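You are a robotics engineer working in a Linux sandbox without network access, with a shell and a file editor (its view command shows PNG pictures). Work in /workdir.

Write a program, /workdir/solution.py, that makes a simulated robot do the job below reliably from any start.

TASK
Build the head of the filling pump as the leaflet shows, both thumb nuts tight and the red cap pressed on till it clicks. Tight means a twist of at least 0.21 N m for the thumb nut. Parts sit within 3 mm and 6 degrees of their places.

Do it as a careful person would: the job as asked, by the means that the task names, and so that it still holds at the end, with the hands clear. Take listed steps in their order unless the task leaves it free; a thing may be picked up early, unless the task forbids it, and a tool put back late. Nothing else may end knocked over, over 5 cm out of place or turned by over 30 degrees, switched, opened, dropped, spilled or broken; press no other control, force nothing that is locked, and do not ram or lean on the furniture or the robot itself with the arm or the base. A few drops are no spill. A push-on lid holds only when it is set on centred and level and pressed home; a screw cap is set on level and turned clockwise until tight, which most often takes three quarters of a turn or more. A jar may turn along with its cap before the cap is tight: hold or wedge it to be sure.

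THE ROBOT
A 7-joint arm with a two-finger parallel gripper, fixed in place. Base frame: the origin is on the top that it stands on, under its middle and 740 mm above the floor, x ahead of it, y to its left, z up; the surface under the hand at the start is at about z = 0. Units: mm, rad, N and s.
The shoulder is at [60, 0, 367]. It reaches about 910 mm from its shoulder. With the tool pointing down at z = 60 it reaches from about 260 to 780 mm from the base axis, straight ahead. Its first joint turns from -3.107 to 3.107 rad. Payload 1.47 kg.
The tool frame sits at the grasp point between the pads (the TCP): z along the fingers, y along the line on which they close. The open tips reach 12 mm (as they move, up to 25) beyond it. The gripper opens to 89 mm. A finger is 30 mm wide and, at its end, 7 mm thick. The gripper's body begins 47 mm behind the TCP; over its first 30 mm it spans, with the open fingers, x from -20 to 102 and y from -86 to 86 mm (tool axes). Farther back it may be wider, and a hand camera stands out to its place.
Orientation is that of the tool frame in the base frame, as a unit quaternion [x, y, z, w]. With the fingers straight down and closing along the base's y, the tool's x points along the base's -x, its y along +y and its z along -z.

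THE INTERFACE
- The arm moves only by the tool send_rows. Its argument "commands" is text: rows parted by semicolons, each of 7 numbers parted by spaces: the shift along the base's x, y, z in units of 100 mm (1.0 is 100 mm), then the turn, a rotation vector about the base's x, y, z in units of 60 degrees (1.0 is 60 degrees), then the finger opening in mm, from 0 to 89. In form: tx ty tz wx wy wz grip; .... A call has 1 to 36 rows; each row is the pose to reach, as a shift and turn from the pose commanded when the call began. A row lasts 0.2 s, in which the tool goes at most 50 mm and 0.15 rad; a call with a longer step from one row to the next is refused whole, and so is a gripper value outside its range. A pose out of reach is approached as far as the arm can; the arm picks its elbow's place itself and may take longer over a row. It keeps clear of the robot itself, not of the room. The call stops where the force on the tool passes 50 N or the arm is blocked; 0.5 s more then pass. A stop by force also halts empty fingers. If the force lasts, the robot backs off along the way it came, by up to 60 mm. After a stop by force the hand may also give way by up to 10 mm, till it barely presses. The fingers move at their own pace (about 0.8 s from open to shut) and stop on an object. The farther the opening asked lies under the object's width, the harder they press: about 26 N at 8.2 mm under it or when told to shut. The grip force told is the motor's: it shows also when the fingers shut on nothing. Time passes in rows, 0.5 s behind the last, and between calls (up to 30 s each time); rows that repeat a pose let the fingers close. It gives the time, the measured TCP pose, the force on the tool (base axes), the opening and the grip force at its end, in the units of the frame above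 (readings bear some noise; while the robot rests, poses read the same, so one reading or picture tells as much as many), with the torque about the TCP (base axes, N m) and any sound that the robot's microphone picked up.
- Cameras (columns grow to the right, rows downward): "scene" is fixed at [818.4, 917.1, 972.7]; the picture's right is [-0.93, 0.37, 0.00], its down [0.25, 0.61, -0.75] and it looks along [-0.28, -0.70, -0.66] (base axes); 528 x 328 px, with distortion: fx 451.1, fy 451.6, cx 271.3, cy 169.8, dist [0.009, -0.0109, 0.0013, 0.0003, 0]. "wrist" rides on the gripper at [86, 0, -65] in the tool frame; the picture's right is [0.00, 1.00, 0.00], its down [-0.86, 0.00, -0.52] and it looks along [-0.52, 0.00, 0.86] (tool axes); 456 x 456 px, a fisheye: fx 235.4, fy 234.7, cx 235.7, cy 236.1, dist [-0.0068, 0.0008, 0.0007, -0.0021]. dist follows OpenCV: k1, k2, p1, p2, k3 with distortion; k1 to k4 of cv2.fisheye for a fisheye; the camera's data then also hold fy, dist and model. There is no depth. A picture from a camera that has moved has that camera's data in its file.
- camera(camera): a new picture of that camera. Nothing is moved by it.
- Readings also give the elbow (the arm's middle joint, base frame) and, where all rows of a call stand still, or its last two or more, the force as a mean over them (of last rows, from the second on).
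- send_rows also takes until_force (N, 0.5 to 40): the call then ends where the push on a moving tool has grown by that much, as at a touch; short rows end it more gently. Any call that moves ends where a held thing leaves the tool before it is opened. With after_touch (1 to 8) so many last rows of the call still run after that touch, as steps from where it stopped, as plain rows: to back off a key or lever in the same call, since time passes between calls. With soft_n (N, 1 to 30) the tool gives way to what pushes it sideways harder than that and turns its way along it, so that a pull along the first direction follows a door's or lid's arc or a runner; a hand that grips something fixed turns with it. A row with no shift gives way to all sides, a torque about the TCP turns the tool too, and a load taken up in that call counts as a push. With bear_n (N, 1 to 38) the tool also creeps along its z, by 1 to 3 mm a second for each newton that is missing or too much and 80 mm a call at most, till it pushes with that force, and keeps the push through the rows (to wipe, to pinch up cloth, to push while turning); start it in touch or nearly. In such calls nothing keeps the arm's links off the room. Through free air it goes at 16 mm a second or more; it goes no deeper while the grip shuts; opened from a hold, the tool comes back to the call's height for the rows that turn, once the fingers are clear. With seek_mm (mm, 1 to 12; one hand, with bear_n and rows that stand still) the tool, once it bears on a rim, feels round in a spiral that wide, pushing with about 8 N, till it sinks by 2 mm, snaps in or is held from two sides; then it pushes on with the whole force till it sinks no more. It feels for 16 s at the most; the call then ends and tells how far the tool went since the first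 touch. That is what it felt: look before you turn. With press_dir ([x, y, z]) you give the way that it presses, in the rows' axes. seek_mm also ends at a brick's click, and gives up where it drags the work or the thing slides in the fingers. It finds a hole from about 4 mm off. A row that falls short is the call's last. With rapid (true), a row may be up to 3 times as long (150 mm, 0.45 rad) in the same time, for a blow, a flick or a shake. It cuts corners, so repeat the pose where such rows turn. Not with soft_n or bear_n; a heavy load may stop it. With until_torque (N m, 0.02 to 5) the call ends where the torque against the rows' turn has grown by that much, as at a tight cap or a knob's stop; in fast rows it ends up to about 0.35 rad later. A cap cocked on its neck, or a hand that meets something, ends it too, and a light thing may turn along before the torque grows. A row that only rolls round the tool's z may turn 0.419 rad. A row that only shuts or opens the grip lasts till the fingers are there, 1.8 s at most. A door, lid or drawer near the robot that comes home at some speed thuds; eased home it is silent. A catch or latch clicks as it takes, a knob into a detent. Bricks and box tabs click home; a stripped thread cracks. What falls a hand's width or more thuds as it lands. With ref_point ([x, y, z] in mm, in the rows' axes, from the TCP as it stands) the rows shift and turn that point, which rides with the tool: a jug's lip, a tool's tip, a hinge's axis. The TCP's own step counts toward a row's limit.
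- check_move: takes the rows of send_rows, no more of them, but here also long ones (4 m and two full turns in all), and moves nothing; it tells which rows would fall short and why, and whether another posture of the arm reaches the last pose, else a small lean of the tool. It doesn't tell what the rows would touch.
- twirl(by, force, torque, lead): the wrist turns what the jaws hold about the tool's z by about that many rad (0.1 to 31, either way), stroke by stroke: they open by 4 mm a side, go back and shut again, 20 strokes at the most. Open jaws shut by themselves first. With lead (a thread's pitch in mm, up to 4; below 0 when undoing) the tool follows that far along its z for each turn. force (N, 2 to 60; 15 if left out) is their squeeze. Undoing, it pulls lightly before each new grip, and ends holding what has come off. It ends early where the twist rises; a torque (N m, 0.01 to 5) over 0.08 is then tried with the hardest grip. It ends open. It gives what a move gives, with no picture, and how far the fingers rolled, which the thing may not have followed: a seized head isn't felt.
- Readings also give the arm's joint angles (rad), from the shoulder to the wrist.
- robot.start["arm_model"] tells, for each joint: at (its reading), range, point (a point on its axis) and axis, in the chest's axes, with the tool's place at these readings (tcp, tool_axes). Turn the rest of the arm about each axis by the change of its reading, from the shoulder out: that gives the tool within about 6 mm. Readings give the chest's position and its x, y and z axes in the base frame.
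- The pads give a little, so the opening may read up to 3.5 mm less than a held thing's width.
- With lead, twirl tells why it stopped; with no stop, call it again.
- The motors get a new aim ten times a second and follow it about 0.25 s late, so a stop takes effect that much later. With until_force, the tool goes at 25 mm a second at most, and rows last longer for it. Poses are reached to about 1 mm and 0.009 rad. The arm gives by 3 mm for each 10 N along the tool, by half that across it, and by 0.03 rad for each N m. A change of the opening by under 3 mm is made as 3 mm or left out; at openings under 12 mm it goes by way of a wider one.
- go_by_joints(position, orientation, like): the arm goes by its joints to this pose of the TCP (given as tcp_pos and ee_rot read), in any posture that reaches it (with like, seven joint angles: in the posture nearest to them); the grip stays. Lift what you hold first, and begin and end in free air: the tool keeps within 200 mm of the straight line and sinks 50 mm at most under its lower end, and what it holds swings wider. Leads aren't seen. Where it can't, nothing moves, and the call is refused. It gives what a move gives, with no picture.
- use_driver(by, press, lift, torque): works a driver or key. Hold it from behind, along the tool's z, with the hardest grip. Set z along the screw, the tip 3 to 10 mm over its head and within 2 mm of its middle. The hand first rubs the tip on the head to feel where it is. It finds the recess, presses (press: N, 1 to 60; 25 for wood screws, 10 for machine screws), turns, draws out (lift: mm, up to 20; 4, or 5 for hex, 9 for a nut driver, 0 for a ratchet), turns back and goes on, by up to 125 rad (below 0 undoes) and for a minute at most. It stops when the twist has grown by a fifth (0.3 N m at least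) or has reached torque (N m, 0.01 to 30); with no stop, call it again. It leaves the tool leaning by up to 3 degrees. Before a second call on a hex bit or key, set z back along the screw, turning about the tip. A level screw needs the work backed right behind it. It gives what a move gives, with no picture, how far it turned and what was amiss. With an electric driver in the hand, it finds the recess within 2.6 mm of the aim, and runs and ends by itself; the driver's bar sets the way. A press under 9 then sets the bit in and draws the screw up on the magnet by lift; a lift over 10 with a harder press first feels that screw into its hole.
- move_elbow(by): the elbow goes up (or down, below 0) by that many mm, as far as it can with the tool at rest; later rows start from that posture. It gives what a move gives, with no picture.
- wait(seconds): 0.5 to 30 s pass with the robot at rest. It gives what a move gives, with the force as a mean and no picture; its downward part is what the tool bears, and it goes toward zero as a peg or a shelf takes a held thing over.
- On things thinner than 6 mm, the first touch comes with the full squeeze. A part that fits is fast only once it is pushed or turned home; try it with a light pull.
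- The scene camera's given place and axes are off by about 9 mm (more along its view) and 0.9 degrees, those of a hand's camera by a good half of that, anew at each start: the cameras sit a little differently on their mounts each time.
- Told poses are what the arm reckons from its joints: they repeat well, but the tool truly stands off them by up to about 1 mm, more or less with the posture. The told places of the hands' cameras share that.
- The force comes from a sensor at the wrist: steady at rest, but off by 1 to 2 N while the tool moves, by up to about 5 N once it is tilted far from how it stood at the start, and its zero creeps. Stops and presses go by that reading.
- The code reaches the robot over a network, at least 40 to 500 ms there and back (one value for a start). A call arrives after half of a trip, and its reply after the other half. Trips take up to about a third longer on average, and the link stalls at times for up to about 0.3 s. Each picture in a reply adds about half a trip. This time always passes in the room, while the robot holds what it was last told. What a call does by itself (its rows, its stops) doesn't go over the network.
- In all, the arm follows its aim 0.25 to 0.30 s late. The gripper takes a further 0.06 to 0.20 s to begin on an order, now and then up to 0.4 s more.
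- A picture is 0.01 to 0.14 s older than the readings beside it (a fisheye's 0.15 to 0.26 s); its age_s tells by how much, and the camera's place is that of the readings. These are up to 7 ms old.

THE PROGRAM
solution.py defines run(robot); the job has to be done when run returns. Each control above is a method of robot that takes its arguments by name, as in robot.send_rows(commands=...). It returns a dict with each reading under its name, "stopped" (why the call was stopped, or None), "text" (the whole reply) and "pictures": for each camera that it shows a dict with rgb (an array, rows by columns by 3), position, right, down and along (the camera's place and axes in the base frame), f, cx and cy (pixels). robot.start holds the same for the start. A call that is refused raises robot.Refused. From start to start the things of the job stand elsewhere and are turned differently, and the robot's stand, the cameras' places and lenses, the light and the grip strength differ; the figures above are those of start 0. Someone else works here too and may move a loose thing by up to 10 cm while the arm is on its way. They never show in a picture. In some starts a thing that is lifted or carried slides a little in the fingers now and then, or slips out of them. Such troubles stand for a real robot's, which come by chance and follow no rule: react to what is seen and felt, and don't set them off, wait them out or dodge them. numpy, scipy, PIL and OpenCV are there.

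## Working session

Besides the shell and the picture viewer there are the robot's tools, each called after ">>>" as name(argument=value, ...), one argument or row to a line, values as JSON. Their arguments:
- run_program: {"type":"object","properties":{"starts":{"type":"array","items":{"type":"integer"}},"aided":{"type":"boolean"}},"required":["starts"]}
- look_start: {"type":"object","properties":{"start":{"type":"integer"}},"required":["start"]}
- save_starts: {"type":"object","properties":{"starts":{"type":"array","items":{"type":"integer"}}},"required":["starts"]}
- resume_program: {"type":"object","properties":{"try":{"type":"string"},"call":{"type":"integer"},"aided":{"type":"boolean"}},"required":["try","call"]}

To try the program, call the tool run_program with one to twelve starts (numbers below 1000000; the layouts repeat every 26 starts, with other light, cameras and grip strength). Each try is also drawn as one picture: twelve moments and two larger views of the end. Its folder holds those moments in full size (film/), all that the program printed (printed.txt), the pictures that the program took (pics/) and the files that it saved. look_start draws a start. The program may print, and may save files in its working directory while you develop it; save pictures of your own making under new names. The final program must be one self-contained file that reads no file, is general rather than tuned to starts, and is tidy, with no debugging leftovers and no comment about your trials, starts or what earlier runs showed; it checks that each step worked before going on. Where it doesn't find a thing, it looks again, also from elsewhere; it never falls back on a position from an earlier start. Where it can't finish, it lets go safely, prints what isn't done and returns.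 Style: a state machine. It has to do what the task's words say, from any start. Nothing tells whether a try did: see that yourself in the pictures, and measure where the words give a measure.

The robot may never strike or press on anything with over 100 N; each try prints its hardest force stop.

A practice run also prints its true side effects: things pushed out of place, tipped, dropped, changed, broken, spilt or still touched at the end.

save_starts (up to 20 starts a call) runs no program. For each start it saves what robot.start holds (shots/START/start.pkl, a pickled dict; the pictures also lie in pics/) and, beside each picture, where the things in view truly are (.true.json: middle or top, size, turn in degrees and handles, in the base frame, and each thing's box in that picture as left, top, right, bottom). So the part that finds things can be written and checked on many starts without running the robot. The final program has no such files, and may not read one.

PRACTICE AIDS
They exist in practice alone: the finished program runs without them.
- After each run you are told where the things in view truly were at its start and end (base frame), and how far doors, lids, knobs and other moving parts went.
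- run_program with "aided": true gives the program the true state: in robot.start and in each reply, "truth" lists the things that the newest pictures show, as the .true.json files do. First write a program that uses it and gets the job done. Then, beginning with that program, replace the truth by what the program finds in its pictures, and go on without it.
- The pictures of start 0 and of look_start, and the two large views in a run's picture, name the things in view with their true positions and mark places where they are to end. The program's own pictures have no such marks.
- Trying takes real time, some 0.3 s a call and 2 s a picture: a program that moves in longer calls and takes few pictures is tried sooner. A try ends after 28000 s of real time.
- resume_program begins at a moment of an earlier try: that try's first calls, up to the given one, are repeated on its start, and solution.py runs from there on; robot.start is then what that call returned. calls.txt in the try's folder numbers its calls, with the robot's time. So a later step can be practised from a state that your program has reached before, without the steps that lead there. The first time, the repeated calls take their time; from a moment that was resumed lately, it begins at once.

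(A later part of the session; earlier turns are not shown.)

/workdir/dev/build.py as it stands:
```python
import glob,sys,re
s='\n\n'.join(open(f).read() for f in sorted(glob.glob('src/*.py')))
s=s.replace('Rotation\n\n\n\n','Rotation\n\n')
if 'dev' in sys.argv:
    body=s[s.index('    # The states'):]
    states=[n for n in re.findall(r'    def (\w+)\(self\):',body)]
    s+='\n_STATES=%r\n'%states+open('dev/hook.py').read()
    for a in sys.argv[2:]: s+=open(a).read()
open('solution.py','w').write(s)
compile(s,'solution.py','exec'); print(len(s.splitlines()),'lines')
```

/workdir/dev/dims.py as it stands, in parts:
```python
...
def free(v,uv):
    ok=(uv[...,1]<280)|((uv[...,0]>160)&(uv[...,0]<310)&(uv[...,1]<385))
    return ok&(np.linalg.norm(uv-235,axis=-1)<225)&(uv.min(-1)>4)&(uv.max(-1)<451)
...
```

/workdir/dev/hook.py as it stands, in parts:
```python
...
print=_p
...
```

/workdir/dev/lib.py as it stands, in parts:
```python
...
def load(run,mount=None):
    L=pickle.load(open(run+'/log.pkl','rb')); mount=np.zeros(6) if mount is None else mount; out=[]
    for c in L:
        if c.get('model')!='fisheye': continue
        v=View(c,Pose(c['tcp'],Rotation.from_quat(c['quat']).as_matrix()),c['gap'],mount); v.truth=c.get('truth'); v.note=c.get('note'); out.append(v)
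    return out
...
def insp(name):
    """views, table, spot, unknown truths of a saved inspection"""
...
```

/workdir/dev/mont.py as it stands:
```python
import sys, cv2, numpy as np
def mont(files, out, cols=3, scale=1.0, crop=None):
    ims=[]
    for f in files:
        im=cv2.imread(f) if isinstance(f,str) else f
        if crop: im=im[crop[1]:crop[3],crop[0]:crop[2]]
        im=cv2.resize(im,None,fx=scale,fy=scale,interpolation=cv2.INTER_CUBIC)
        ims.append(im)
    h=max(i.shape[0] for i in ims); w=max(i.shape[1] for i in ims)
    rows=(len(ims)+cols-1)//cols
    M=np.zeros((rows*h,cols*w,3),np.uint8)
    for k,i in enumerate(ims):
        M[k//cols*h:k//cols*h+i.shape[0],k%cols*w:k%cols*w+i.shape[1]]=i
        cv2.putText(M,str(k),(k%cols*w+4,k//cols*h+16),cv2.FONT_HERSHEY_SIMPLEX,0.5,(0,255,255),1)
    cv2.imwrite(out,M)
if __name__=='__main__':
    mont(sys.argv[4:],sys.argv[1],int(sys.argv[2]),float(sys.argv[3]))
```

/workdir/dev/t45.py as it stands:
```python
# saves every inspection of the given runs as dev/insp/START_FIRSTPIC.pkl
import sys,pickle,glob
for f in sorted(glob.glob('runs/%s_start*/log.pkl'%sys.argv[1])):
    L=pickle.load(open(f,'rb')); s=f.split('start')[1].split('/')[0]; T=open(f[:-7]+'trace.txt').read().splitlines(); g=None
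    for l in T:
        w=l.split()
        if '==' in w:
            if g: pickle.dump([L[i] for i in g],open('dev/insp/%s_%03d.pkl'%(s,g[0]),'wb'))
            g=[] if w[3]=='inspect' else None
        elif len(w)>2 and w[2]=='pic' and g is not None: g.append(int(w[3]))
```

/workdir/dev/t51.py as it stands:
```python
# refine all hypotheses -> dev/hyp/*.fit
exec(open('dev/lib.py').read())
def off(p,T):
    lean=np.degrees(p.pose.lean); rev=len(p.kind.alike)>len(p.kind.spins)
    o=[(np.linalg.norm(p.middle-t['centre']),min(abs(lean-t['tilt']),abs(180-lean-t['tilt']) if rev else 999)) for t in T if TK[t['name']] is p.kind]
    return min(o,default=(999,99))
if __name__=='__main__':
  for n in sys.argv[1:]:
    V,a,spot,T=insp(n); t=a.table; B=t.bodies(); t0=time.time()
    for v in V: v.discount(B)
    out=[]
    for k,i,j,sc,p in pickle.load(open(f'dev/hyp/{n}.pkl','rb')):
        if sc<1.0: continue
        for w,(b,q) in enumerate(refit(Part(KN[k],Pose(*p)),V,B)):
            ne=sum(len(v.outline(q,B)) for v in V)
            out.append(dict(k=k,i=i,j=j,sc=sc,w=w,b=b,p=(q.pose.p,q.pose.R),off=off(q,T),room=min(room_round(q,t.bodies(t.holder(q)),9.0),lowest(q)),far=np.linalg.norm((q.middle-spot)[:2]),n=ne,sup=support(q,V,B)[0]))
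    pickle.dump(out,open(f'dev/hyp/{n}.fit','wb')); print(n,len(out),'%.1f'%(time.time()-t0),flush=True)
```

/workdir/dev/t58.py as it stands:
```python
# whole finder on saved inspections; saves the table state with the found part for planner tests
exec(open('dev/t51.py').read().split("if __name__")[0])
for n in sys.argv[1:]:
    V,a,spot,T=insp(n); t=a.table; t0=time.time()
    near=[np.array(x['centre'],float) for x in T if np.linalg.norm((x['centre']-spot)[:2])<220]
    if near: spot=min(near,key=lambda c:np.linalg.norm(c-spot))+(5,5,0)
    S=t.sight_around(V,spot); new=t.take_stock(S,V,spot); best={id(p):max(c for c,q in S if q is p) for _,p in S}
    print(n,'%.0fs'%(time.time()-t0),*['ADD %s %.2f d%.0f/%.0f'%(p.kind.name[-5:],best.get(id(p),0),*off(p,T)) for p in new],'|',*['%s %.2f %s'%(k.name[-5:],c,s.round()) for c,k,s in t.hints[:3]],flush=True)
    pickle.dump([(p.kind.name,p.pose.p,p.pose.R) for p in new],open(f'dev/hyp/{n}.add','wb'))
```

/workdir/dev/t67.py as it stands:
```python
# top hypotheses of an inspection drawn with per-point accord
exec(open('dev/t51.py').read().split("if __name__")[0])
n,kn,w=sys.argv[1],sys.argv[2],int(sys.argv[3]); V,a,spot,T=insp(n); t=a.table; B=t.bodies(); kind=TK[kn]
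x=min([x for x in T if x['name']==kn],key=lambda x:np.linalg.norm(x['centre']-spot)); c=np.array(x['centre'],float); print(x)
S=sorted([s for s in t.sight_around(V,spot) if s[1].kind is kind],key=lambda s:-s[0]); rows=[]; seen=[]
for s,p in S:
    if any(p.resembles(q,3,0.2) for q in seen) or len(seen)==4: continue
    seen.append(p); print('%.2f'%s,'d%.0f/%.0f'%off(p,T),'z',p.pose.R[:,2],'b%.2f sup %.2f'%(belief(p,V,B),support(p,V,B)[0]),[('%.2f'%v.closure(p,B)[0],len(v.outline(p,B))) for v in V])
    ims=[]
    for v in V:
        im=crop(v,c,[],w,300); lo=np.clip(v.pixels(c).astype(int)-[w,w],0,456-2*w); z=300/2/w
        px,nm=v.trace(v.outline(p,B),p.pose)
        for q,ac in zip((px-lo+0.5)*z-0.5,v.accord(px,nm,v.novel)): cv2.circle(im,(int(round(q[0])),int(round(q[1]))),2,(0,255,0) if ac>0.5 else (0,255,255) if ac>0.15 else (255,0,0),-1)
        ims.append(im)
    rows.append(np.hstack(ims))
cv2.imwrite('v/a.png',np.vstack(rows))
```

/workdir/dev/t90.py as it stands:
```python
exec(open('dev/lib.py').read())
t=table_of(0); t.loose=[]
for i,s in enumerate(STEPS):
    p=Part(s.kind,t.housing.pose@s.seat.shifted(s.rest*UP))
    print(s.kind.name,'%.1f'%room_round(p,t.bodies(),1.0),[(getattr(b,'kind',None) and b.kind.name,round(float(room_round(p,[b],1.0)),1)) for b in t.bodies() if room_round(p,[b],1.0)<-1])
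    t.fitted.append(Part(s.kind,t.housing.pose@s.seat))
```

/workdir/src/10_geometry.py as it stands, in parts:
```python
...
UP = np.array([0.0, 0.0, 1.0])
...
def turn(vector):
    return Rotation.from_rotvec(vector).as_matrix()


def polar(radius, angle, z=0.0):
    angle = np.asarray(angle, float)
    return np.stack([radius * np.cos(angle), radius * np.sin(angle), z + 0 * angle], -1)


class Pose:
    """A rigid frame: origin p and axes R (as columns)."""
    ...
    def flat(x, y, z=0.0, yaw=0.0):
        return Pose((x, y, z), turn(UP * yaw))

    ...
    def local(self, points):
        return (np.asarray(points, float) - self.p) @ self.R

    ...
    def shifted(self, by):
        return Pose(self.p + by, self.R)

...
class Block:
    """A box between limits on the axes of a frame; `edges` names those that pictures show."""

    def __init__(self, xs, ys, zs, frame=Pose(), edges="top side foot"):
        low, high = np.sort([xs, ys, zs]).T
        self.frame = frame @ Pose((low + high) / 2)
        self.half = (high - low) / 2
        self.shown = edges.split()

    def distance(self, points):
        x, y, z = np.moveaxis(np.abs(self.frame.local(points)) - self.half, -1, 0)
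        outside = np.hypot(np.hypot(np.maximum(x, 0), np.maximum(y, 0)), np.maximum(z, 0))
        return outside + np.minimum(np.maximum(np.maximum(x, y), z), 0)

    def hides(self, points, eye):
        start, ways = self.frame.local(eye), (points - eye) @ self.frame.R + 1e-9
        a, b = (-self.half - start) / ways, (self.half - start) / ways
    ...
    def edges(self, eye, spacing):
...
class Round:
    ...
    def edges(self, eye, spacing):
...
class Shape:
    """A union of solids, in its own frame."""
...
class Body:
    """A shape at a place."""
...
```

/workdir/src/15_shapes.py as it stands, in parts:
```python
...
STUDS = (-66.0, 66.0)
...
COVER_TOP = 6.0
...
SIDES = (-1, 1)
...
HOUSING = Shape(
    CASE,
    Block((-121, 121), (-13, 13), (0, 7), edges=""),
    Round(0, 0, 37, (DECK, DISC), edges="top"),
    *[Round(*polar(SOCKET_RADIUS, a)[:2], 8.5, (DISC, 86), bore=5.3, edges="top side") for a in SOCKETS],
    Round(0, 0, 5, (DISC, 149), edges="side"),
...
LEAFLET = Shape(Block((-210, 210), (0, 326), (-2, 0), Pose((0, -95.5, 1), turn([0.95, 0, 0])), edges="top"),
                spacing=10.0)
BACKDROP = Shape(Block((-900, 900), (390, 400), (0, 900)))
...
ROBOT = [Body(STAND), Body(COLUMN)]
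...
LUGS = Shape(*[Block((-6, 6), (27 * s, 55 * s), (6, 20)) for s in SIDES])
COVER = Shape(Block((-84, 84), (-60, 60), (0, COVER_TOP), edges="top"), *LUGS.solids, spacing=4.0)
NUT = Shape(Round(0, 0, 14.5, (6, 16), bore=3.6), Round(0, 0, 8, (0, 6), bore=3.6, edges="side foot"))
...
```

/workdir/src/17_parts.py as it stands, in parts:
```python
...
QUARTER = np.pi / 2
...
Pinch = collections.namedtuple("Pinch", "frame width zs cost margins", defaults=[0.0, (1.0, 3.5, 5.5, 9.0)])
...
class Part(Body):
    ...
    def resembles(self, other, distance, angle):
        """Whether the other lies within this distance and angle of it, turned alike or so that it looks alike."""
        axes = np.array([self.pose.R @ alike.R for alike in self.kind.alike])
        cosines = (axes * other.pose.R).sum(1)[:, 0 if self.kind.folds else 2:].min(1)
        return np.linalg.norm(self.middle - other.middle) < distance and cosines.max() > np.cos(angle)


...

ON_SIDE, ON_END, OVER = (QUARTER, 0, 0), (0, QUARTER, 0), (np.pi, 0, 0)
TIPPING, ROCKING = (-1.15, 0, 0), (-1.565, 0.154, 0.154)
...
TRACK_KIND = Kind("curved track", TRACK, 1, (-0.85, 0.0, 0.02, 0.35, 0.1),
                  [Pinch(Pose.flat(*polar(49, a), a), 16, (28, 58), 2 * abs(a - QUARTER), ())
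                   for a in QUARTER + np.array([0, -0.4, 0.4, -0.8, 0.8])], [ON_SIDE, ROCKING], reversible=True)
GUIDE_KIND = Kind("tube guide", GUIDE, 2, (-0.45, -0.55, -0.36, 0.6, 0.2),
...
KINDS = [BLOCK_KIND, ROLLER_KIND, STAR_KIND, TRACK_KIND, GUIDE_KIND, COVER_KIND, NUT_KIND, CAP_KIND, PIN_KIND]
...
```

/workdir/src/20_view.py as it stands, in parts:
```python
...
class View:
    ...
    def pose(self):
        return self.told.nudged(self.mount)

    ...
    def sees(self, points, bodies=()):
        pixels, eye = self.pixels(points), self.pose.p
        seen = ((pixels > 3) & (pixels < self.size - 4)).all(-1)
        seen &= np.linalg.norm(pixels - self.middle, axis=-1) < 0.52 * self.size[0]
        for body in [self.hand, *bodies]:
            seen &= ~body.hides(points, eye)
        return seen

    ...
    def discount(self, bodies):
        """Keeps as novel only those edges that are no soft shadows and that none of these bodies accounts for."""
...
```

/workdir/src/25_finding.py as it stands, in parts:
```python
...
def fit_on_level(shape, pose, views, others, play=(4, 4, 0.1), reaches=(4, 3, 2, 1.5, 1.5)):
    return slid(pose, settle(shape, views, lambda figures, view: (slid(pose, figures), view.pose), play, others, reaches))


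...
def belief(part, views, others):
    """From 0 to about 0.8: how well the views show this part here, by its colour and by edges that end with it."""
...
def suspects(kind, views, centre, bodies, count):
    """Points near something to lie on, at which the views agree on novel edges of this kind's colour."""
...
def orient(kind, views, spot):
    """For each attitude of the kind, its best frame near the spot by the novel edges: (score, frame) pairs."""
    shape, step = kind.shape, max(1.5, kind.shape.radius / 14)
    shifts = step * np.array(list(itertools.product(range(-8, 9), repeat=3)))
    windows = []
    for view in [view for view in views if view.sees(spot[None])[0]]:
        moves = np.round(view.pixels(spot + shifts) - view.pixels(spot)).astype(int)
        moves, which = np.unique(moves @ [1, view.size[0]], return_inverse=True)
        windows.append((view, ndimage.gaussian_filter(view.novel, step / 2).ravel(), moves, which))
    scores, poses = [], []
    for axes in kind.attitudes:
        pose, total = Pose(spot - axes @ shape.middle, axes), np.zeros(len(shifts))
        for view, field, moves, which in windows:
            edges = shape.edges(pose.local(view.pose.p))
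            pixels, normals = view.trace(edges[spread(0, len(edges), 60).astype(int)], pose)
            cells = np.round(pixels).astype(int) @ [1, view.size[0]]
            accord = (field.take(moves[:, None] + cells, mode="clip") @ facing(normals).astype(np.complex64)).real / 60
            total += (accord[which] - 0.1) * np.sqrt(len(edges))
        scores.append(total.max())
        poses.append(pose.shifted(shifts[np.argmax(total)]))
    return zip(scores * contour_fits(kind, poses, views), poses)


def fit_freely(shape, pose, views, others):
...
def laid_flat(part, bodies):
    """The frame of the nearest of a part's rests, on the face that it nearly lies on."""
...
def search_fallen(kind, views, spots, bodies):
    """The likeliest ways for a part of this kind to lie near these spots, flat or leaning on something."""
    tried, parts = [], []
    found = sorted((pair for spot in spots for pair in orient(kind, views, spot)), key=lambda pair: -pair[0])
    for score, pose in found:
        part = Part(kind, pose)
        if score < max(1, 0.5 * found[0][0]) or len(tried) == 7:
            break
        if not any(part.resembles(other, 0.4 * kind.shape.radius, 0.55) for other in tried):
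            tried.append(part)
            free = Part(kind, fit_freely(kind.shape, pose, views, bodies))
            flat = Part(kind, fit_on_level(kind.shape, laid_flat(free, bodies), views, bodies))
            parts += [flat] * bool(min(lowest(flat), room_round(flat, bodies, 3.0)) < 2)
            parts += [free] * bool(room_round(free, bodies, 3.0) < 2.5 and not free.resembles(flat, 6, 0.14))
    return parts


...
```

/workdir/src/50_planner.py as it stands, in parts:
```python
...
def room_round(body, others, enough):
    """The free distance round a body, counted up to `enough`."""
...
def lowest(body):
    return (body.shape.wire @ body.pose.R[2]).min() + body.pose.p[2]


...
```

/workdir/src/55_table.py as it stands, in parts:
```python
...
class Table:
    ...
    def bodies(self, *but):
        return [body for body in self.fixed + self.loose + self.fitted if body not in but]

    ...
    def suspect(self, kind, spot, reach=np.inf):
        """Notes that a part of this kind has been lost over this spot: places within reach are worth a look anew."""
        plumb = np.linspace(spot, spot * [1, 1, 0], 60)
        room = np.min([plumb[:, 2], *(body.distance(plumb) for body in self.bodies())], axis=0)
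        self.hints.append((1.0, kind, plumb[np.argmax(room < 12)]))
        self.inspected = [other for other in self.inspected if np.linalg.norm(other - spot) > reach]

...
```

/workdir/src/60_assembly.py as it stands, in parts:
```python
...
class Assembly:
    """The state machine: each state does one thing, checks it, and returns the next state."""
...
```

```bash
cd /workdir && python - <<'E'
import re
def sub(f,a,b):
    s=open(f).read(); assert s.count(a)==1,(f,a,s.count(a)); open(f,'w').write(s.replace(a,b))
sub('src/10_geometry.py','''    """A box between limits on the axes of a frame; `edges` names those that pictures show."""

    def __init__(self, xs, ys, zs, frame=Pose(), edges="top side foot"):''','''    """A box between limits on the axes of a frame, with upright holes (x, radius); `edges`: those that pictures show."""

    def __init__(self, xs, ys, zs, frame=Pose(), edges="top side foot", holes=()):''')
sub('src/10_geometry.py','''        self.half = (high - low) / 2
        self.shown = edges.split()

    def distance(self, points):
        x, y, z = np.moveaxis(np.abs(self.frame.local(points)) - self.half, -1, 0)
        outside = np.hypot(np.hypot(np.maximum(x, 0), np.maximum(y, 0)), np.maximum(z, 0))
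        return outside + np.minimum(np.maximum(np.maximum(x, y), z), 0)
''','''        self.half = (high - low) / 2
        self.shown, self.holes = edges.split(), holes

    def distance(self, points):
        q = self.frame.local(points)
        x, y, z = np.moveaxis(np.abs(q) - self.half, -1, 0)
        outside = np.hypot(np.hypot(np.maximum(x, 0), np.maximum(y, 0)), np.maximum(z, 0))
        solid = outside + np.minimum(np.maximum(np.maximum(x, y), z), 0)
        return functools.reduce(np.maximum, (radius - np.hypot(q[..., 0] - at, q[..., 1]) for at, radius in self.holes), solid)
''')
sub('src/15_shapes.py','''COVER = Shape(Block((-84, 84), (-60, 60), (0, COVER_TOP), edges="top"), *LUGS.solids, spacing=4.0)''',
'''COVER = Shape(Block((-84, 84), (-60, 60), (0, COVER_TOP), edges="top", holes=[(0, 6.0), *[(x, 4.6) for x in STUDS]]),
              *LUGS.solids, spacing=4.0)''')
sub('src/25_finding.py','''    for view in [view for view in views if view.sees(spot[None])[0]]:''','''    for view in [view for view in views if view.sees(spot[None])[0] and np.linalg.norm(view.pose.p - spot) > shape.radius]:''')
sub('src/25_finding.py','''            parts += [free] * bool(room_round(free, bodies, 3.0) < 2.5 and not free.resembles(flat, 6, 0.14))''',
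'''            leans = not free.resembles(flat, 6, min(0.14, 4 / kind.shape.radius))
            parts += [free] * bool(leans and room_round(free, bodies, 3.0) < 2.5)''')
sub('src/17_parts.py','''                  [Pinch(Pose.flat(*polar(49, a), a), 16, (28, 58), 2 * abs(a - QUARTER), ())
                   for a in QUARTER + np.array([0, -0.4, 0.4, -0.8, 0.8])], [ON_SIDE, ROCKING], reversible=True)''',
'''                  [*[Pinch(Pose.flat(*polar(49, QUARTER + a), QUARTER + a), 16, (28, 58), 2 * abs(a), ())
                     for a in (0, -0.4, 0.4, -0.8, 0.8)],
                   *[Pinch(Pose((60.5 * s, 0, 0)), 35, (28, 58), 4.0, (5.5, 9.0)) for s in SIDES]],
                  [ON_SIDE, ROCKING], reversible=True)''')
E
OMP_NUM_THREADS=1 python dev/t90.py | grep cover; OMP_NUM_THREADS=1 timeout 550 python dev/t63.py 12 7:1 7:2 & OMP_NUM_THREADS=1 timeout 500 python dev/t58.py 145_074 145_078 144_071 144_079 147_117 144_109; wait
```

```text
cover 0.0 []
   21 r204 room 26 NO WAY
   13 r496 room 39 4.5/82>l0 1.1/0 ok
   12 r111 room 1 NO WAY
   8 r169 room 9 NO WAY
   4 r459 room 73  nut:1.0/0>l0 NO WAY
145_074 15s ADD track 0.53 d0/0 |
   2 r238 room 1 over:1.0/0>l0 NO WAY
curved track 1 7/12 2s each
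   25 r234 room 31 7.8/61 ok
145_078 20s ADD track 0.56 d1/0 |
   3 r329 room 25 6.9/41>l0 1.2/0 ok
144_071 14s ADD track 0.70 d2/1 |
144_079 18s ADD track 0.90 d1/0 |
147_117 8s ADD cover 0.65 d1/0 |
curved track 2 12/12 5s each
144_109 9s |
```

```bash
cd /workdir && python - <<'E'
def sub(f,a,b):
    s=open(f).read(); assert s.count(a)==1,(f,a,s.count(a)); open(f,'w').write(s.replace(a,b))
sub('src/17_parts.py','''(28, 58), 4.0, (5.5, 9.0)) for s in SIDES]],
''','''(28, 58), 4.0, (5.5, 9.0)) for s in SIDES],
                   Pinch(Pose(29 * UP, turn([-QUARTER, 0, 0])) @ Pose.flat(0, 0, 0, QUARTER), 58, (43, 57), 4.0, ())],
''')
E
OMP_NUM_THREADS=1 timeout 550 python dev/t63.py 24 7:1 & OMP_NUM_THREADS=1 timeout 550 python dev/t63.py 16 7:2 7:0; wait
```

```text
   21 r204 room 26 6.9/0>l90 5.9/76>l0 1.2/0 ok
   13 r496 room 39 4.5/82>l0 1.1/0 ok
   12 r111 room 1 NO WAY
   21 r205 room 27 8.9/70 ok
   13 r501 room 47 6.3/51>l0 1.1/0 ok
   3 r325 room 25 4.9/0>l90 4.7/0>l90 4.7/0>l90 4.7/0>l90 4.7/0>l90 LOOP
   12 r163 room 12 NO WAY
curved track 1 21/24 3s each
curved track 2 16/16 5s each
   17 r127 room 17 7.5/10 ok
   25 r263 room 8 1.3/0 ok
curved track 0 16/16 1s each
```

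```bash
cd /workdir && cat > dev/resume.py <<'E'
# usage: resume.py RUN PIC kindname x y z  -> builds a dev solution that goes on from that picture's state
import sys,pickle,subprocess,numpy as np
run,pic=sys.argv[1],int(sys.argv[2]); L=pickle.load(open(f'runs/{run}/log.pkl','rb')); n=L[pic]['note']
tl=lambda x: x.tolist() if isinstance(x,np.ndarray) else [tl(y) for y in x] if isinstance(x,(list,tuple)) else x
N={k:tl(n[k]) for k in('mount','housing','fixed','loose','fitted')}
first=next(c['note'] for c in L if c['note']['loose']); occ=[tl(p[0]) for k,p in first['loose']]
rng=np.array(pickle.load(open('shots/0/start.pkl','rb'))['arm_model']['range']).tolist()
open('dev/_res.py','w').write(f'''
_N={N!r}
def _survey(self):
    KN={{k.name:k for k in KINDS}}; t=self.table; n=_N; self.arm.mount[:]=n['mount']; P=lambda p: Pose(np.array(p[0]),np.array(p[1]))
    t.housing=Body(HOUSING,P(n['housing'])); t.fixed=[*ROBOT,t.housing,Body(BACKDROP,t.housing.pose)]+[Body(LEAFLET,P(p)) for p in n['fixed'][3:][-1:]]
    t.loose=[Part(KN[k],P(p)) for k,p in n['loose']]; t.fitted=[Part(KN[k],P(p)) for k,p in n['fitted']]
    t.occupied=[np.array(p) for p in {occ!r}]; t.pins_in_block=max(0,3-len(t.fitted))
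    t.suspect(KN[{sys.argv[3]!r}],np.array({list(map(float,sys.argv[4:7]))!r}))
    return self.choose
Assembly.survey=_survey
_run=run
def run(robot):
    if 'arm_model' not in robot.start: robot.start['arm_model']={{'range':{rng!r}}}
    _run(robot)
''')
print('call',n['call']); subprocess.run(['python','dev/build.py','dev','dev/_res.py'])
E
python dev/resume.py 020_start145 74 'curved track' 377 -145 200; sed -n 305,309p runs/020_start145/calls.txt
```

```text
2040 lines
call 308
305 600.9 s send_rows
306 602.9 s go_by_joints
307 603.0 s camera
308 606.6 s go_by_joints
309 606.7 s camera
```

>>> resume_program(
  try="020_start145",
  call=307,
  aided=true,
)

```text
start 145: the program ran to its end; ended at 1552 s after 346 calls; force stops 0; side effects: none; picture: runs/021_start145/film.png
truly, at the start (base frame, mm): roller pin middle [580.0, 113.0, 26.0], turned -99.0 degrees; pump roller middle [719.0, 86.0, 11.0], turned 156.0 degrees; roller pin middle [574.0, 73.0, 26.0], turned -99.0 degrees; pump roller middle [602.0, -89.0, 11.0], turned -151.0 degrees; roller pin middle [568.0, 34.0, 26.0], turned -99.0 degrees; pump roller middle [536.0, -173.0, 11.0], turned -83.0 degrees; rotor star middle [600.0, 250.0, 9.0], turned 69.0 degrees; curved track middle [156.0, -110.0, 29.0], turned -140.0 degrees; tube guide middle [495.0, 201.0, 21.0], turned 126.0 degrees; pump cover middle [310.0, -306.0, 10.0], turned -41.0 degrees; thumb nut middle [100.0, -329.0, 8.0], turned 3.0 degrees; thumb nut middle [42.0, -291.0, 8.0], turned -46.0 degrees; shaft cap middle [210.0, -418.0, 10.0], turned 87.0 degrees; leaflet middle [651.0, -279.0, 133.0], turned -133.0 degrees
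truly, at the end (base frame, mm): pump roller middle [374.0, -91.0, 97.0], turned -1.0 degrees; pump roller middle [417.0, -103.0, 97.0], turned 15.0 degrees; rotor star middle [387.0, -104.0, 117.0], turned -134.0 degrees; curved track middle [494.0, -234.0, 35.0], turned -132.0 degrees; tube guide middle [495.0, 201.0, 21.0], turned 126.0 degrees; pump cover middle [310.0, -306.0, 10.0], turned -41.0 degrees; thumb nut middle [100.0, -329.0, 8.0], turned 3.0 degrees; thumb nut middle [42.0, -291.0, 8.0], turned -46.0 degrees; shaft cap middle [210.0, -418.0, 10.0], turned 87.0 degrees
346 1552 Not done, still to be fitted: curved track, tube guide, cover, thumb nut, thumb nut, red cap | real 1287 cpu 440 | setbacks 2
```

```bash
cd /workdir && grep -vE "  pic " runs/021_start145/trace.txt | cut -c1-210 | head -70
```

```text
  0    0 == choose 7 tcp [370 -142 319]
  0    0 == inspect 7 tcp [370 -142 319]
  9  618    spot [377 -145 125] sight track 0.36 [492 -237 35] l90 off (3, 0) | track 0.05 [449 -246 29] l0 off (47, 90)
  9  618    truth ('track', (496.0, -232.0, 35.0), 90) ('track', (494.0, -234.0, 35.0), 90)
  9  618    cpu 16
  9  618 == choose 7 tcp [411 -155 224]
  9  618 == inspect 7 tcp [411 -155 224]
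 18  646    spot [492 -237 35] sight track 0.26 [490 -238 25] l90 off (12, 0) | track 0.08 [503 -258 29] l0 off (26, 90) | track 0.02 [496 -273 29] l0 off (40, 90)
 18  646    truth ('track', (494.0, -234.0, 35.0), 90)
 18  646    cpu 14
 18  646 == choose 7 tcp [518 -213 133]
 18  646 == inspect 7 tcp [518 -213 133]
 30  675    spot [359 -139 70] sight track 0.18 [490 -235 35] l90 off (4, 0) | track 0.13 [473 -210 29] l0 off (32, 90)
 30  675    truth ('track', (494.0, -234.0, 35.0), 90)
 30  675    cpu 17
 30  675 == choose 7 tcp [360 -137 174]
 30  675 == inspect 7 tcp [360 -137 174]
 40  710    spot [643 -141 0] sight track 0.19 [496 -229 25] l90 off (11, 0) | track -0.01 [603 -187 29] l0 off (119, 90)
 40  710    truth ('track', (494.0, -234.0, 35.0), 90)
 40  710    cpu 17
 40  710 == choose 7 tcp [653 -108 98]
 40  710 == inspect 7 tcp [653 -108 98]
 47  735    spot [514 -392 0] sight track 0.11 [571 -152 10] l90 off (115, 0) | track 0.06 [478 -266 29] l0 off (37, 90) | track -0.02 [625 -256 29] l0 off (133, 90)
 47  735    truth ('track', (494.0, -234.0, 35.0), 90)
 47  735 == choose 7 tcp [440 -412 125]
 47  735 == inspect 7 tcp [440 -412 125]
 59  757    spot [359 139 0] sight track -0.01 [392 16 29] l0 off (270, 90)
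 59  757    truth ('track', (494.0, -234.0, 35.0), 90)
 59  757    cpu 14
 59  757 == choose 7 tcp [385 162 98]
 59  757 == inspect 7 tcp [385 162 98]
 71  785    spot [148 -318 0] sight track -0.00 [84 -144 29] l0 off (420, 90)
 71  785    truth ('track', (494.0, -234.0, 35.0), 90)
 71  785    cpu 19
 71  785 == choose 7 tcp [172 -343 98]
 71  785 == inspect 7 tcp [172 -343 98]
 81  820    spot [643 141 0] sight track -0.00 [502 22 29] l0 off (256, 90) | track -0.01 [631 44 29] l0 off (310, 90)
 81  820    truth ('track', (494.0, -234.0, 35.0), 90)
 81  820    cpu 9
 81  820 == choose 7 tcp [642 141 104]
 81  820 == inspect 7 tcp [642 141 104]
 92  847    spot [284 -556 0] sight track 0.06 [28 -756 35] l90 off (700, 0)
 92  847    truth ('track', (494.0, -234.0, 35.0), 90)
 92  847    cpu 11
 92  847 == choose 7 tcp [284 -558 104]
 92  847 == inspect 7 tcp [284 -558 104]
105  877    spot [148 318 0] sight track 0.01 [283 395 25] l90 off (664, 0) | track -0.00 [305 410 19] l90 off (671, 0)
105  877    truth ('track', (494.0, -234.0, 35.0), 90)
105  877    cpu 16
105  877 == choose 7 tcp [140 352 98]
105  877 == inspect 7 tcp [140 352 98]
119  912    spot [-125 -273 0] sight 
119  912    truth ('track', (494.0, -234.0, 35.0), 90)
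119  912    cpu 17
119  912 == choose 7 tcp [-135 -306 98]
119  912 == inspect 7 tcp [-135 -306 98]
131  948    spot [514 392 0] sight track 0.05 [609 545 29] l0 off (787, 90) | track -0.00 [514 258 29] l0 off (492, 90)
131  948    truth ('track', (494.0, -234.0, 35.0), 90)
131  948    cpu 13
131  948 == choose 7 tcp [506 426 98]
131  948 == inspect 7 tcp [506 426 98]
144  985    spot [5 -597 0] sight track 0.00 [-164 -637 29] l0 off (772, 90) | track -0.02 [-149 -645 29] l0 off (763, 90)
144  985    truth ('track', (494.0, -234.0, 35.0), 90)
144  985    cpu 13
144  985 == choose 7 tcp [3 -598 104]
144  985 == inspect 7 tcp [3 -598 104]
153 1010    spot [-125 273 0] sight track 0.07 [12 220 29] l0 off (662, 90) | track 0.06 [-66 203 21] l96 off (710, 6) | track 0.06 [-13 217 29] l0 off (679, 90)
153 1010    truth ('track', (494.0, -234.0, 35.0), 90)
153 1010    cpu 12
153 1010 == choose 7 tcp [-70 328 126]
```

View /workdir/runs/021_start145/film.png

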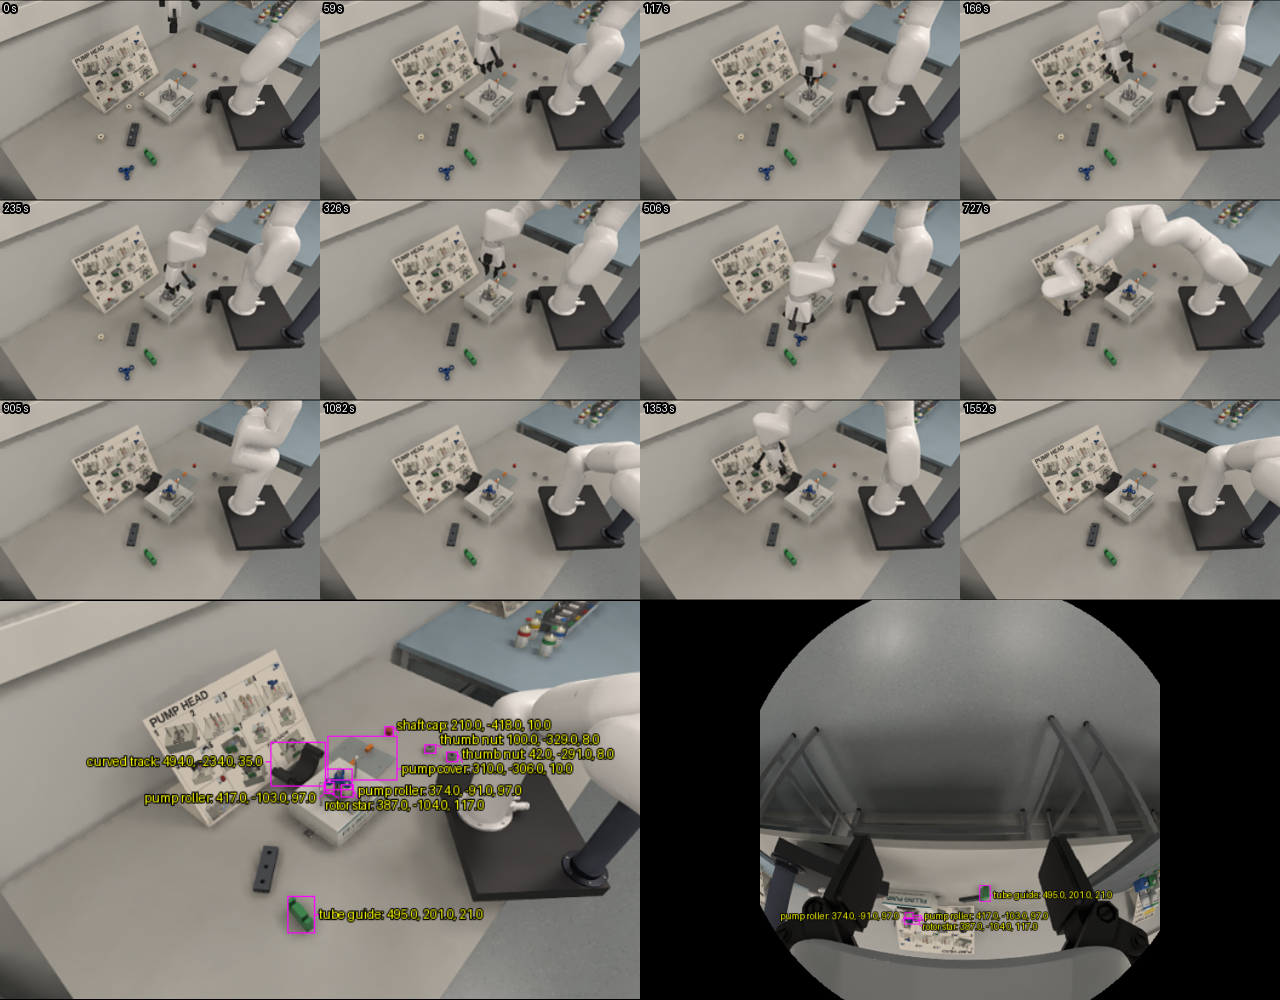

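```bash
cd /workdir && OMP_NUM_THREADS=1 python - <<'E'
import pickle,numpy as np
for r in ['021_start145','020_start145']:
    L=pickle.load(open(f'runs/{r}/log.pkl','rb'))
    print(r,[(i,t['centre'],t['yaw'],t['foot_top_z']) for i,c in enumerate(L) for t in c['truth'] or [] if t['name']=='curved track' and t['tilt']>45][:14])
E
mkdir -p /tmp/k && mv dev/insp/145_* /tmp/k/ && python dev/t45.py 021 && for f in dev/insp/145_0{00,04,08,12}.pkl; do mv $f ${f/145_0/145_9}; done; rm dev/insp/145_[01]*; mv /tmp/k/145_* dev/insp/; OMP_NUM_THREADS=1 python dev/t67.py 145_904 'curved track' 120
```

```text
021_start145 [(0, [496.0, -232.0, 35.0], -132.0, [-7.0, 76.0]), (1, [494.0, -234.0, 35.0], -132.0, [0.0, 69.0]), (2, [494.0, -234.0, 35.0], -132.0, [0.0, 69.0]), (3, [494.0, -234.0, 35.0], -132.0, [0.0, 69.0]), (4, [494.0, -234.0, 35.0], -132.0, [0.0, 69.0]), (5, [494.0, -234.0, 35.0], -132.0, [0.0, 69.0]), (6, [494.0, -234.0, 35.0], -132.0, [0.0, 69.0]), (7, [494.0, -234.0, 35.0], -132.0, [0.0, 69.0]), (8, [494.0, -234.0, 35.0], -132.0, [0.0, 69.0]), (9, [494.0, -234.0, 35.0], -132.0, [0.0, 69.0]), (10, [494.0, -234.0, 35.0], -132.0, [0.0, 69.0]), (11, [494.0, -234.0, 35.0], -132.0, [0.0, 69.0]), (12, [494.0, -234.0, 35.0], -132.0, [0.0, 69.0]), (13, [494.0, -234.0, 35.0], -132.0, [0.0, 69.0])]
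020_start145 [(74, [554.0, -210.0, 35.0], 151.0, [-14.0, 84.0]), (75, [554.0, -210.0, 35.0], 151.0, [-14.0, 84.0]), (76, [554.0, -210.0, 35.0], 151.0, [-14.0, 84.0]), (77, [554.0, -210.0, 35.0], 151.0, [-14.0, 84.0]), (78, [554.0, -210.0, 35.0], 151.0, [-14.0, 84.0]), (79, [554.0, -210.0, 35.0], 151.0, [-14.0, 84.0]), (80, [554.0, -210.0, 35.0], 151.0, [-14.0, 84.0]), (81, [554.0, -210.0, 35.0], 151.0, [-14.0, 84.0]), (82, [554.0, -210.0, 35.0], 151.0, [-14.0, 84.0]), (83, [554.0, -210.0, 35.0], 151.0, [-14.0, 84.0]), (84, [554.0, -210.0, 35.0], 151.0, [-14.0, 84.0]), (85, [554.0, -210.0, 35.0], 151.0, [-14.0, 84.0]), (86, [554.0, -210.0, 35.0], 151.0, [-14.0, 84.0]), (87, [554.0, -210.0, 35.0], 151.0, [-14.0, 84.0])]
{'name': 'curved track', 'centre': [494.0, -234.0, 35.0], 'size': [156.0, 69.0, 58.0], 'yaw': -132.0, 'tilt': 90, 'foot_top_z': [0.0, 69.0]}
0.26 d12/0 z [-0.75  0.66  0.  ] b0.19 sup 0.38 [('0.23', 208), ('0.20', 217), ('0.23', 215), ('0.25', 116)]
0.08 d26/90 z [0. 0. 1.] b0.05 sup 0.10 [('0.02', 223), ('0.05', 217), ('0.10', 208), ('0.05', 216)]
0.05 d46/90 z [0. 0. 1.] b0.03 sup 0.11 [('0.10', 200), ('-0.01', 180), ('0.03', 218), ('0.03', 212)]
0.03 d62/0 z [ 0.81 -0.59  0.  ] b0.02 sup 0.12 [('-0.00', 222), ('0.04', 215), ('0.07', 198), ('-0.02', 61)]
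```

View /workdir/v/a.png

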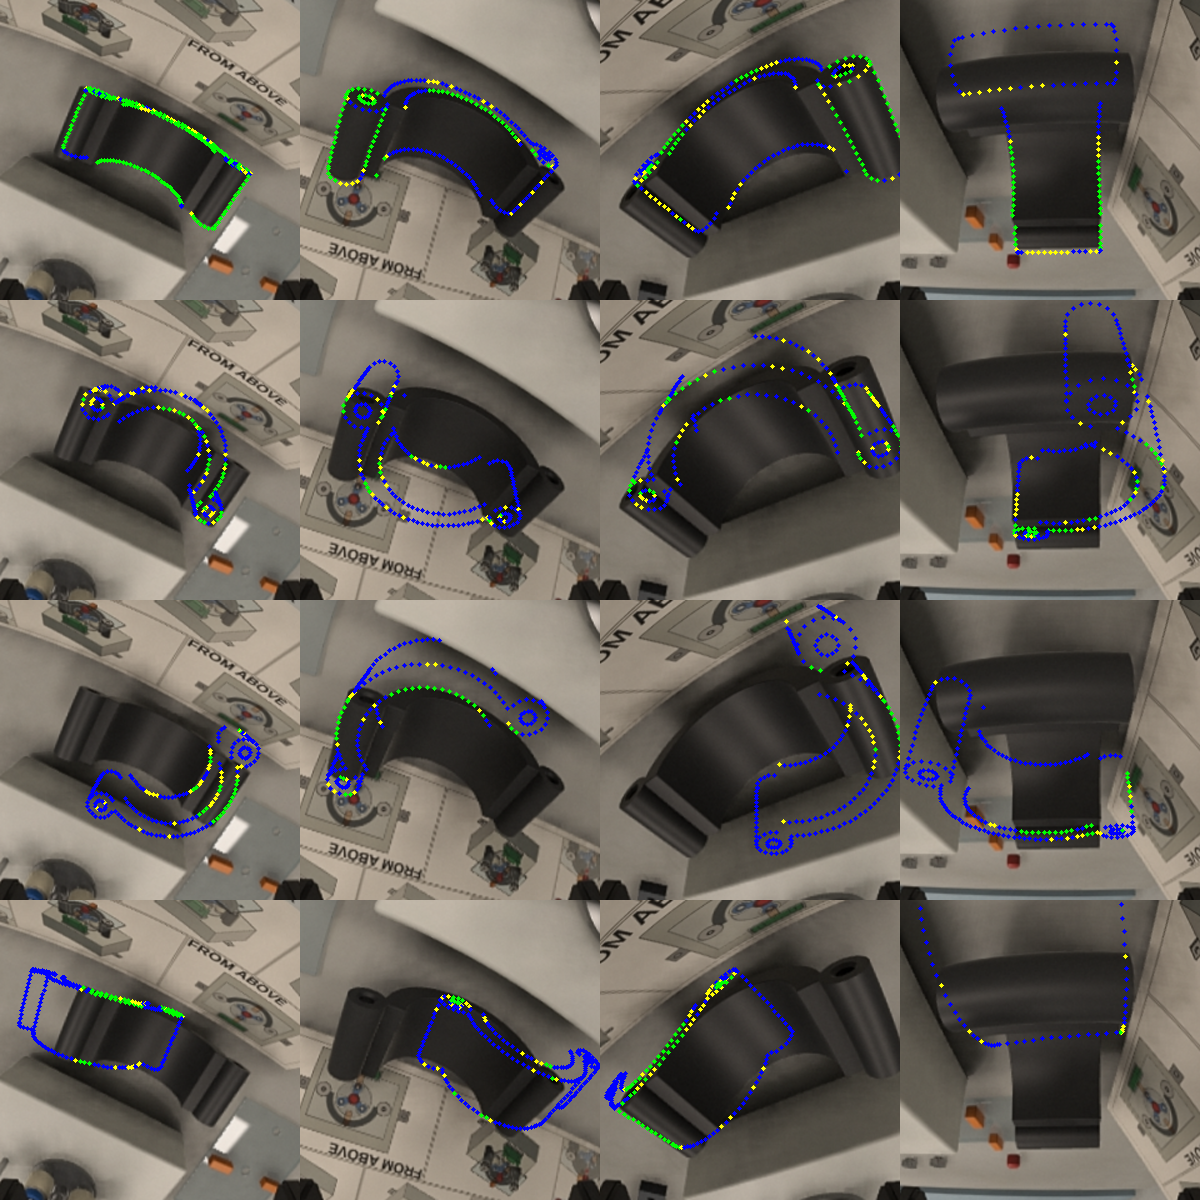

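```bash
cd /workdir && python - <<'E'
def sub(f,a,b):
    s=open(f).read(); assert s.count(a)==1,(f,a,s.count(a)); open(f,'w').write(s.replace(a,b))
sub('src/17_parts.py','ON_SIDE, ON_END, OVER = (QUARTER, 0, 0), (0, QUARTER, 0), (np.pi, 0, 0)','ON_SIDE, ON_BACK, ON_END, OVER = (QUARTER, 0, 0), (-QUARTER, 0, 0), (0, QUARTER, 0), (np.pi, 0, 0)')
sub('src/17_parts.py','[ON_SIDE, ROCKING]','[ON_SIDE, ON_BACK, ROCKING]')
sub('src/17_parts.py','Pinch(Pose(29 * UP, turn([-QUARTER, 0, 0]))','Pinch(Pose(29 * UP, turn(ON_BACK))')
E
OMP_NUM_THREADS=1 timeout 550 python dev/t63.py 16 7:2 & OMP_NUM_THREADS=1 timeout 500 python dev/t58.py 145_900 145_904 145_908 145_912 145_074 145_078; wait; python dev/resume.py 020_start145 74 'curved track' 377 -145 200
```

```text
   21 r204 room 27 8.8/70 ok
   13 r496 room 53 6.3/50>l0 1.1/0 ok
145_900 19s ADD track 0.49 d1/0 |
145_904 17s |
145_908 13s ADD track 0.53 d2/0 |
curved track 2 16/16 4s each
145_912 12s | track 0.28 [ 493. -235.   34.]
145_074 13s ADD track 0.35 d1/0 |
145_078 18s ADD track 0.56 d1/0 |
2040 lines
call 308
```

```bash
cd /workdir && cat dev/sets.sh | cut -c1-600; cat dev/ev.sh; OMP_NUM_THREADS=1 python - <<'E'
exec(open('dev/lib.py').read())
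import os
out={}
for f in sorted(glob.glob('dev/insp/*.pkl')):
    n=os.path.basename(f)[:-4]
    try: V,a,spot,T=insp(n)
    except Exception as e: continue
    for x in T:
        if x['name'] in('curved track','pump cover','tube guide','rotor star') and np.linalg.norm((x['centre']-spot)[:2])<60 and len(V)>=3:
            out.setdefault(x['name'],[]).append((n,x['tilt'],x['centre'][2]))
for k,v in out.items(): print(k,len(v),' '.join('%s(%d,%d)'%t for t in v))
E
```

```text
PINS="104_020 105_011 106_017 107_014 107_022 108_026 108_043 111_024 111_034 112_024 113_033 114_020 115_025 106_027 109_030 112_032 110_014 115_014"
REST="105_052 108_053 111_054 112_081 112_099 113_075 112_109 109_110 114_106 105_117 115_111 105_090 106_056 106_103 106_114 107_071 109_074 110_067 110_098 111_098"
export OMP_NUM_THREADS=1
#!/bin/bash
# compact events
for d in "$@"; do echo "## $d"; grep -E "DROP|SKIP|Setback|truth|CRASH" $d/trace.txt | awk '$1>30' | sed -E 's/^ *([0-9]+) +[0-9]+ +/\1 /; s/Setback: (the )?//; s/\.0//g; s/truth //; s/[(),\x27]//g; s/ +/ /g; s/things are not where they were/NWTW/; s/slipped out over its seat/slipOS/; s/is not in its seat/notseat/; s/slipped out/slip/' | cut -c1-70 | awk '{k=$0; sub(/^[0-9]+ /,"",k); if(!(k in s) || k~/DROP|SKIP/) printf "%s; ", $0; s[k]=1; if(k~/DROP|SKIP/) delete s} END{print ""}' | sed 's/; \([0-9]* DROP\)/\n\1/g'; done
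rotor star 24 104_009(0,9) 106_056(0,117) 106_059(0,117) 109_015(0,9) 109_080(180,79) 109_083(180,79) 113_015(0,9) 116_030(0,9) 117_013(0,9) 117_041(0,9) 119_040(180,9) 119_047(180,9) 119_054(180,9) 119_061(0,9) 120_052(0,9) 126_060(0,9) 143_111(0,9) 145_049(180,79) 145_056(0,9) 145_062(0,9) 146_072(0,117) 148_048(0,9) 150_044(168,11) 150_051(0,9)
curved track 13 104_066(0,29) 105_076(0,29) 121_053(0,29) 141_046(0,29) 143_122(0,29) 144_079(173,34) 144_115(173,34) 145_078(90,35) 145_124(90,35) 145_904(90,35) 146_088(180,29) 147_092(0,29) 151_046(0,29)
tube guide 27 104_076(0,21) 105_096(90,9) 108_093(0,21) 109_009(0,21) 110_070(180,21) 110_073(180,21) 110_076(180,21) 111_012(0,21) 111_127(0,21) 113_018(0,21) 115_083(0,21) 116_009(0,21) 116_034(0,21) 116_087(0,21) 117_017(0,21) 117_112(0,21) 120_067(0,21) 121_017(0,21) 123_070(0,21) 125_017(0,21) 126_009(0,21) 127_064(0,21) 143_134(0,21) 143_138(0,21) 147_017(0,21) 147_103(0,21) 151_057(0,21)
pump cover 17 108_103(0,10) 111_009(0,10) 116_021(0,10) 121_013(0,10) 121_070(0,10) 123_009(0,10) 124_061(0,10) 126_082(0,10) 127_009(0,10) 127_077(0,10) 140_070(0,10) 147_013(0,10) 147_117(0,138) 147_156(0,138) 148_069(0,10) 148_073(0,10) 151_070(0,10)
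```

```bash
cd /workdir && export OMP_NUM_THREADS=1; A="104_066 105_076 121_053 141_046 143_122 144_079 145_078 145_124 145_904 145_074 145_900 145_908 146_088 147_092 151_046"; B="106_056 109_080 119_040 145_049 150_044 146_072 105_096 110_070 143_134 147_103 108_103 126_082 140_070 147_117 148_069 151_070"
python - <<'E'
def sub(f,a,b):
    s=open(f).read(); assert s.count(a)==1,(f,a,s.count(a)); open(f,'w').write(s.replace(a,b))
sub('src/25_finding.py','part.resembles(other, 0.4 * kind.shape.radius, 0.55)','part.resembles(other, 0.4 * radius, min(0.55, 12 / radius))')
sub('src/25_finding.py','min(0.14, 4 / kind.shape.radius)','min(0.14, 4 / radius)')
sub('src/25_finding.py','    tried, parts = [], []\n','    tried, parts, radius = [], [], kind.shape.radius\n')
E
timeout 560 python dev/t58.py $A > /tmp/a.txt & timeout 560 python dev/t58.py $B > /tmp/b.txt; wait; cat /tmp/a.txt /tmp/b.txt
```

```text
104_066 16s ADD track 0.92 d1/0 |
105_076 15s ADD track 0.98 d1/0 |
121_053 23s ADD track 0.90 d2/0 |
141_046 19s ADD track 0.95 d1/0 |
143_122 18s ADD track 1.00 d1/0 |
144_079 25s ADD track 0.90 d1/0 |
145_078 19s ADD track 0.57 d1/0 |
145_124 19s ADD track 0.58 d1/0 |
145_904 18s |
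145_074 14s ADD track 0.53 d0/0 |
145_900 15s ADD track 0.49 d1/0 |
145_908 21s ADD track 0.53 d2/0 |
146_088 27s ADD track 0.84 d0/0 |
147_092 17s ADD track 0.79 d1/0 |
151_046 22s ADD track 0.82 d1/0 |
106_056 15s ADD  star 1.01 d11/0 | b nut 0.59 [ 362. -212.    8.] b nut 0.52 [ 361. -212.   24.]
109_080 8s ADD  star 0.90 d0/0 |
119_040 9s ADD  star 0.91 d1/0 |
145_049 9s ADD  star 0.85 d0/0 |
150_044 12s ADD  star 0.72 d11/3 |
146_072 16s ADD  star 0.94 d1/0 |
105_096 9s ADD guide 0.73 d1/0 |
110_070 10s ADD guide 0.45 d1/0 |
143_134 18s ADD guide 0.64 d1/0 |
147_103 14s ADD guide 0.71 d1/0 |
108_103 4s ADD cover 0.57 d1/0 |
126_082 5s ADD cover 0.60 d0/0 |
140_070 5s ADD cover 0.76 d1/0 |
147_117 8s ADD cover 0.65 d1/0 |
148_069 5s ADD cover 0.80 d1/0 |
151_070 5s ADD cover 0.68 d1/0 |
```

```bash
cd /workdir && cat > dev/t93.py <<'E'
exec(open('dev/t51.py').read().split("if __name__")[0])
n=sys.argv[1]; V,a,spot,T=insp(n); t=a.table; B=t.bodies(); kind=TRACK_KIND
x=[x for x in T if x['name']=='curved track'][0]; c=np.array(x['centre'],float); spot=c+(5,5,0)
for v in V: v.discount(B)
sp=suspects(kind,V,spot,B,4); print(np.round(sp).tolist())
F=sorted((p for s in sp for p in orient(kind,V,s)),key=lambda p:-p[0])[:6]+sorted(orient(kind,V,c),key=lambda p:-p[0])[:3]
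for s,p in F:
    q=Part(kind,p); f=Part(kind,fit_freely(kind.shape,p,V,B)); fl=Part(kind,fit_on_level(kind.shape,laid_flat(f,B),V,B))
    print('  %.1f'%s,q.middle,p.R[2],'%.0f'%np.degrees(np.arctan2(p.R[1,0],p.R[0,0])),'-> free',f.middle,f.pose.R[2],'b %.2f'%belief(f,V,B),'flat',fl.middle,'b %.2f low %.1f'%(belief(fl,V,B),lowest(fl)))
E
OMP_NUM_THREADS=1 python dev/t93.py 145_904
```

```text
[[469.0, -279.0, 48.0], [519.0, -214.0, 62.0], [579.0, -179.0, 6.0], [479.0, -224.0, 6.0]]
  5.8 [ 491.37 -236.37   24.55] [ 0. -1.  0.] -133 -> free [ 492.46 -235.06   27.44] [-0.   -1.   -0.04] b 0.20 flat [ 492.87 -235.26   27.44] b 0.18 low -6.9
  5.4 [ 491.37 -236.37   24.55] [-0.19 -0.98  0.  ] -132 -> free [ 493.06 -234.42   26.92] [-0.18 -0.98 -0.04] b 0.17 flat [ 493.14 -234.49   26.92] b 0.18 low -7.9
  5.4 [ 491.37 -236.37   24.55] [ 0. -1.  0.] 47 -> free [ 492.44 -235.09   27.38] [ 0.   -1.    0.04] b 0.20 flat [ 492.87 -235.22   27.38] b 0.18 low -7.0
  5.0 [ 485.18 -242.55   24.55] [-0.19 -0.98  0.  ] 48 -> free [ 484.63 -242.78   26.53] [-0.18 -0.98  0.03] b 0.09 flat [ 485.13 -242.01   26.53] b 0.06 low -8.3
  4.4 [ 497.55 -230.18   24.55] [-0.19 -0.98  0.  ] -137 -> free [ 496.17 -230.89   23.27] [-0.17 -0.99 -0.01] b 0.21 flat [ 495.96 -230.91   23.27] b 0.18 low -11.5
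  3.9 [ 491.37 -242.55   24.55] [-0.19 -0.98  0.  ] 53 -> free [ 493.66 -242.16   23.96] [-0.16 -0.99 -0.05] b 0.09 flat [ 493.95 -242.43   23.96] b 0.10 low -10.8
  11.9 [ 494. -234.   35.] [ 0. -1.  0.] 47 -> free [ 493.84 -234.96   34.36] [-0. -1.  0.] b 0.48 flat [ 493.89 -234.93   34.36] b 0.48 low -0.0
  11.8 [ 494. -234.   35.] [ 0. -1.  0.] -133 -> free [ 493.84 -234.96   34.36] [ 0. -1. -0.] b 0.48 flat [ 493.88 -234.94   34.36] b 0.48 low -0.0
  6.6 [ 494.   -234.     28.82] [-0.19 -0.98  0.  ] -132 -> free [ 493.36 -234.32   27.66] [-0.16 -0.99 -0.03] b 0.19 flat [ 493.14 -234.9    27.66] b 0.18 low -7.1
```

```bash
cd /workdir && export OMP_NUM_THREADS=1; . dev/sets.sh; cp src/25_finding.py /tmp/25_before.py
timeout 570 python dev/t58.py $PINS > /tmp/p0.txt & timeout 570 python dev/t58.py $REST > /tmp/r0.txt; wait
python - <<'E'
def sub(f,a,b):
    s=open(f).read(); assert s.count(a)==1,(f,a,s.count(a)); open(f,'w').write(s.replace(a,b))
sub('src/25_finding.py','''        pose, total = Pose(spot - axes @ shape.middle, axes), np.zeros(len(shifts))
''','''        pose = Pose(spot - axes @ shape.middle, axes)
        pose = pose.shifted((step / 2 - (lowest(Body(shape, pose)) + step / 2) % step) * UP)
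        total = -100.0 * (lowest(Body(shape, pose)) + shifts[:, 2] < -2)
''')
E
```

```text
(no output)
```

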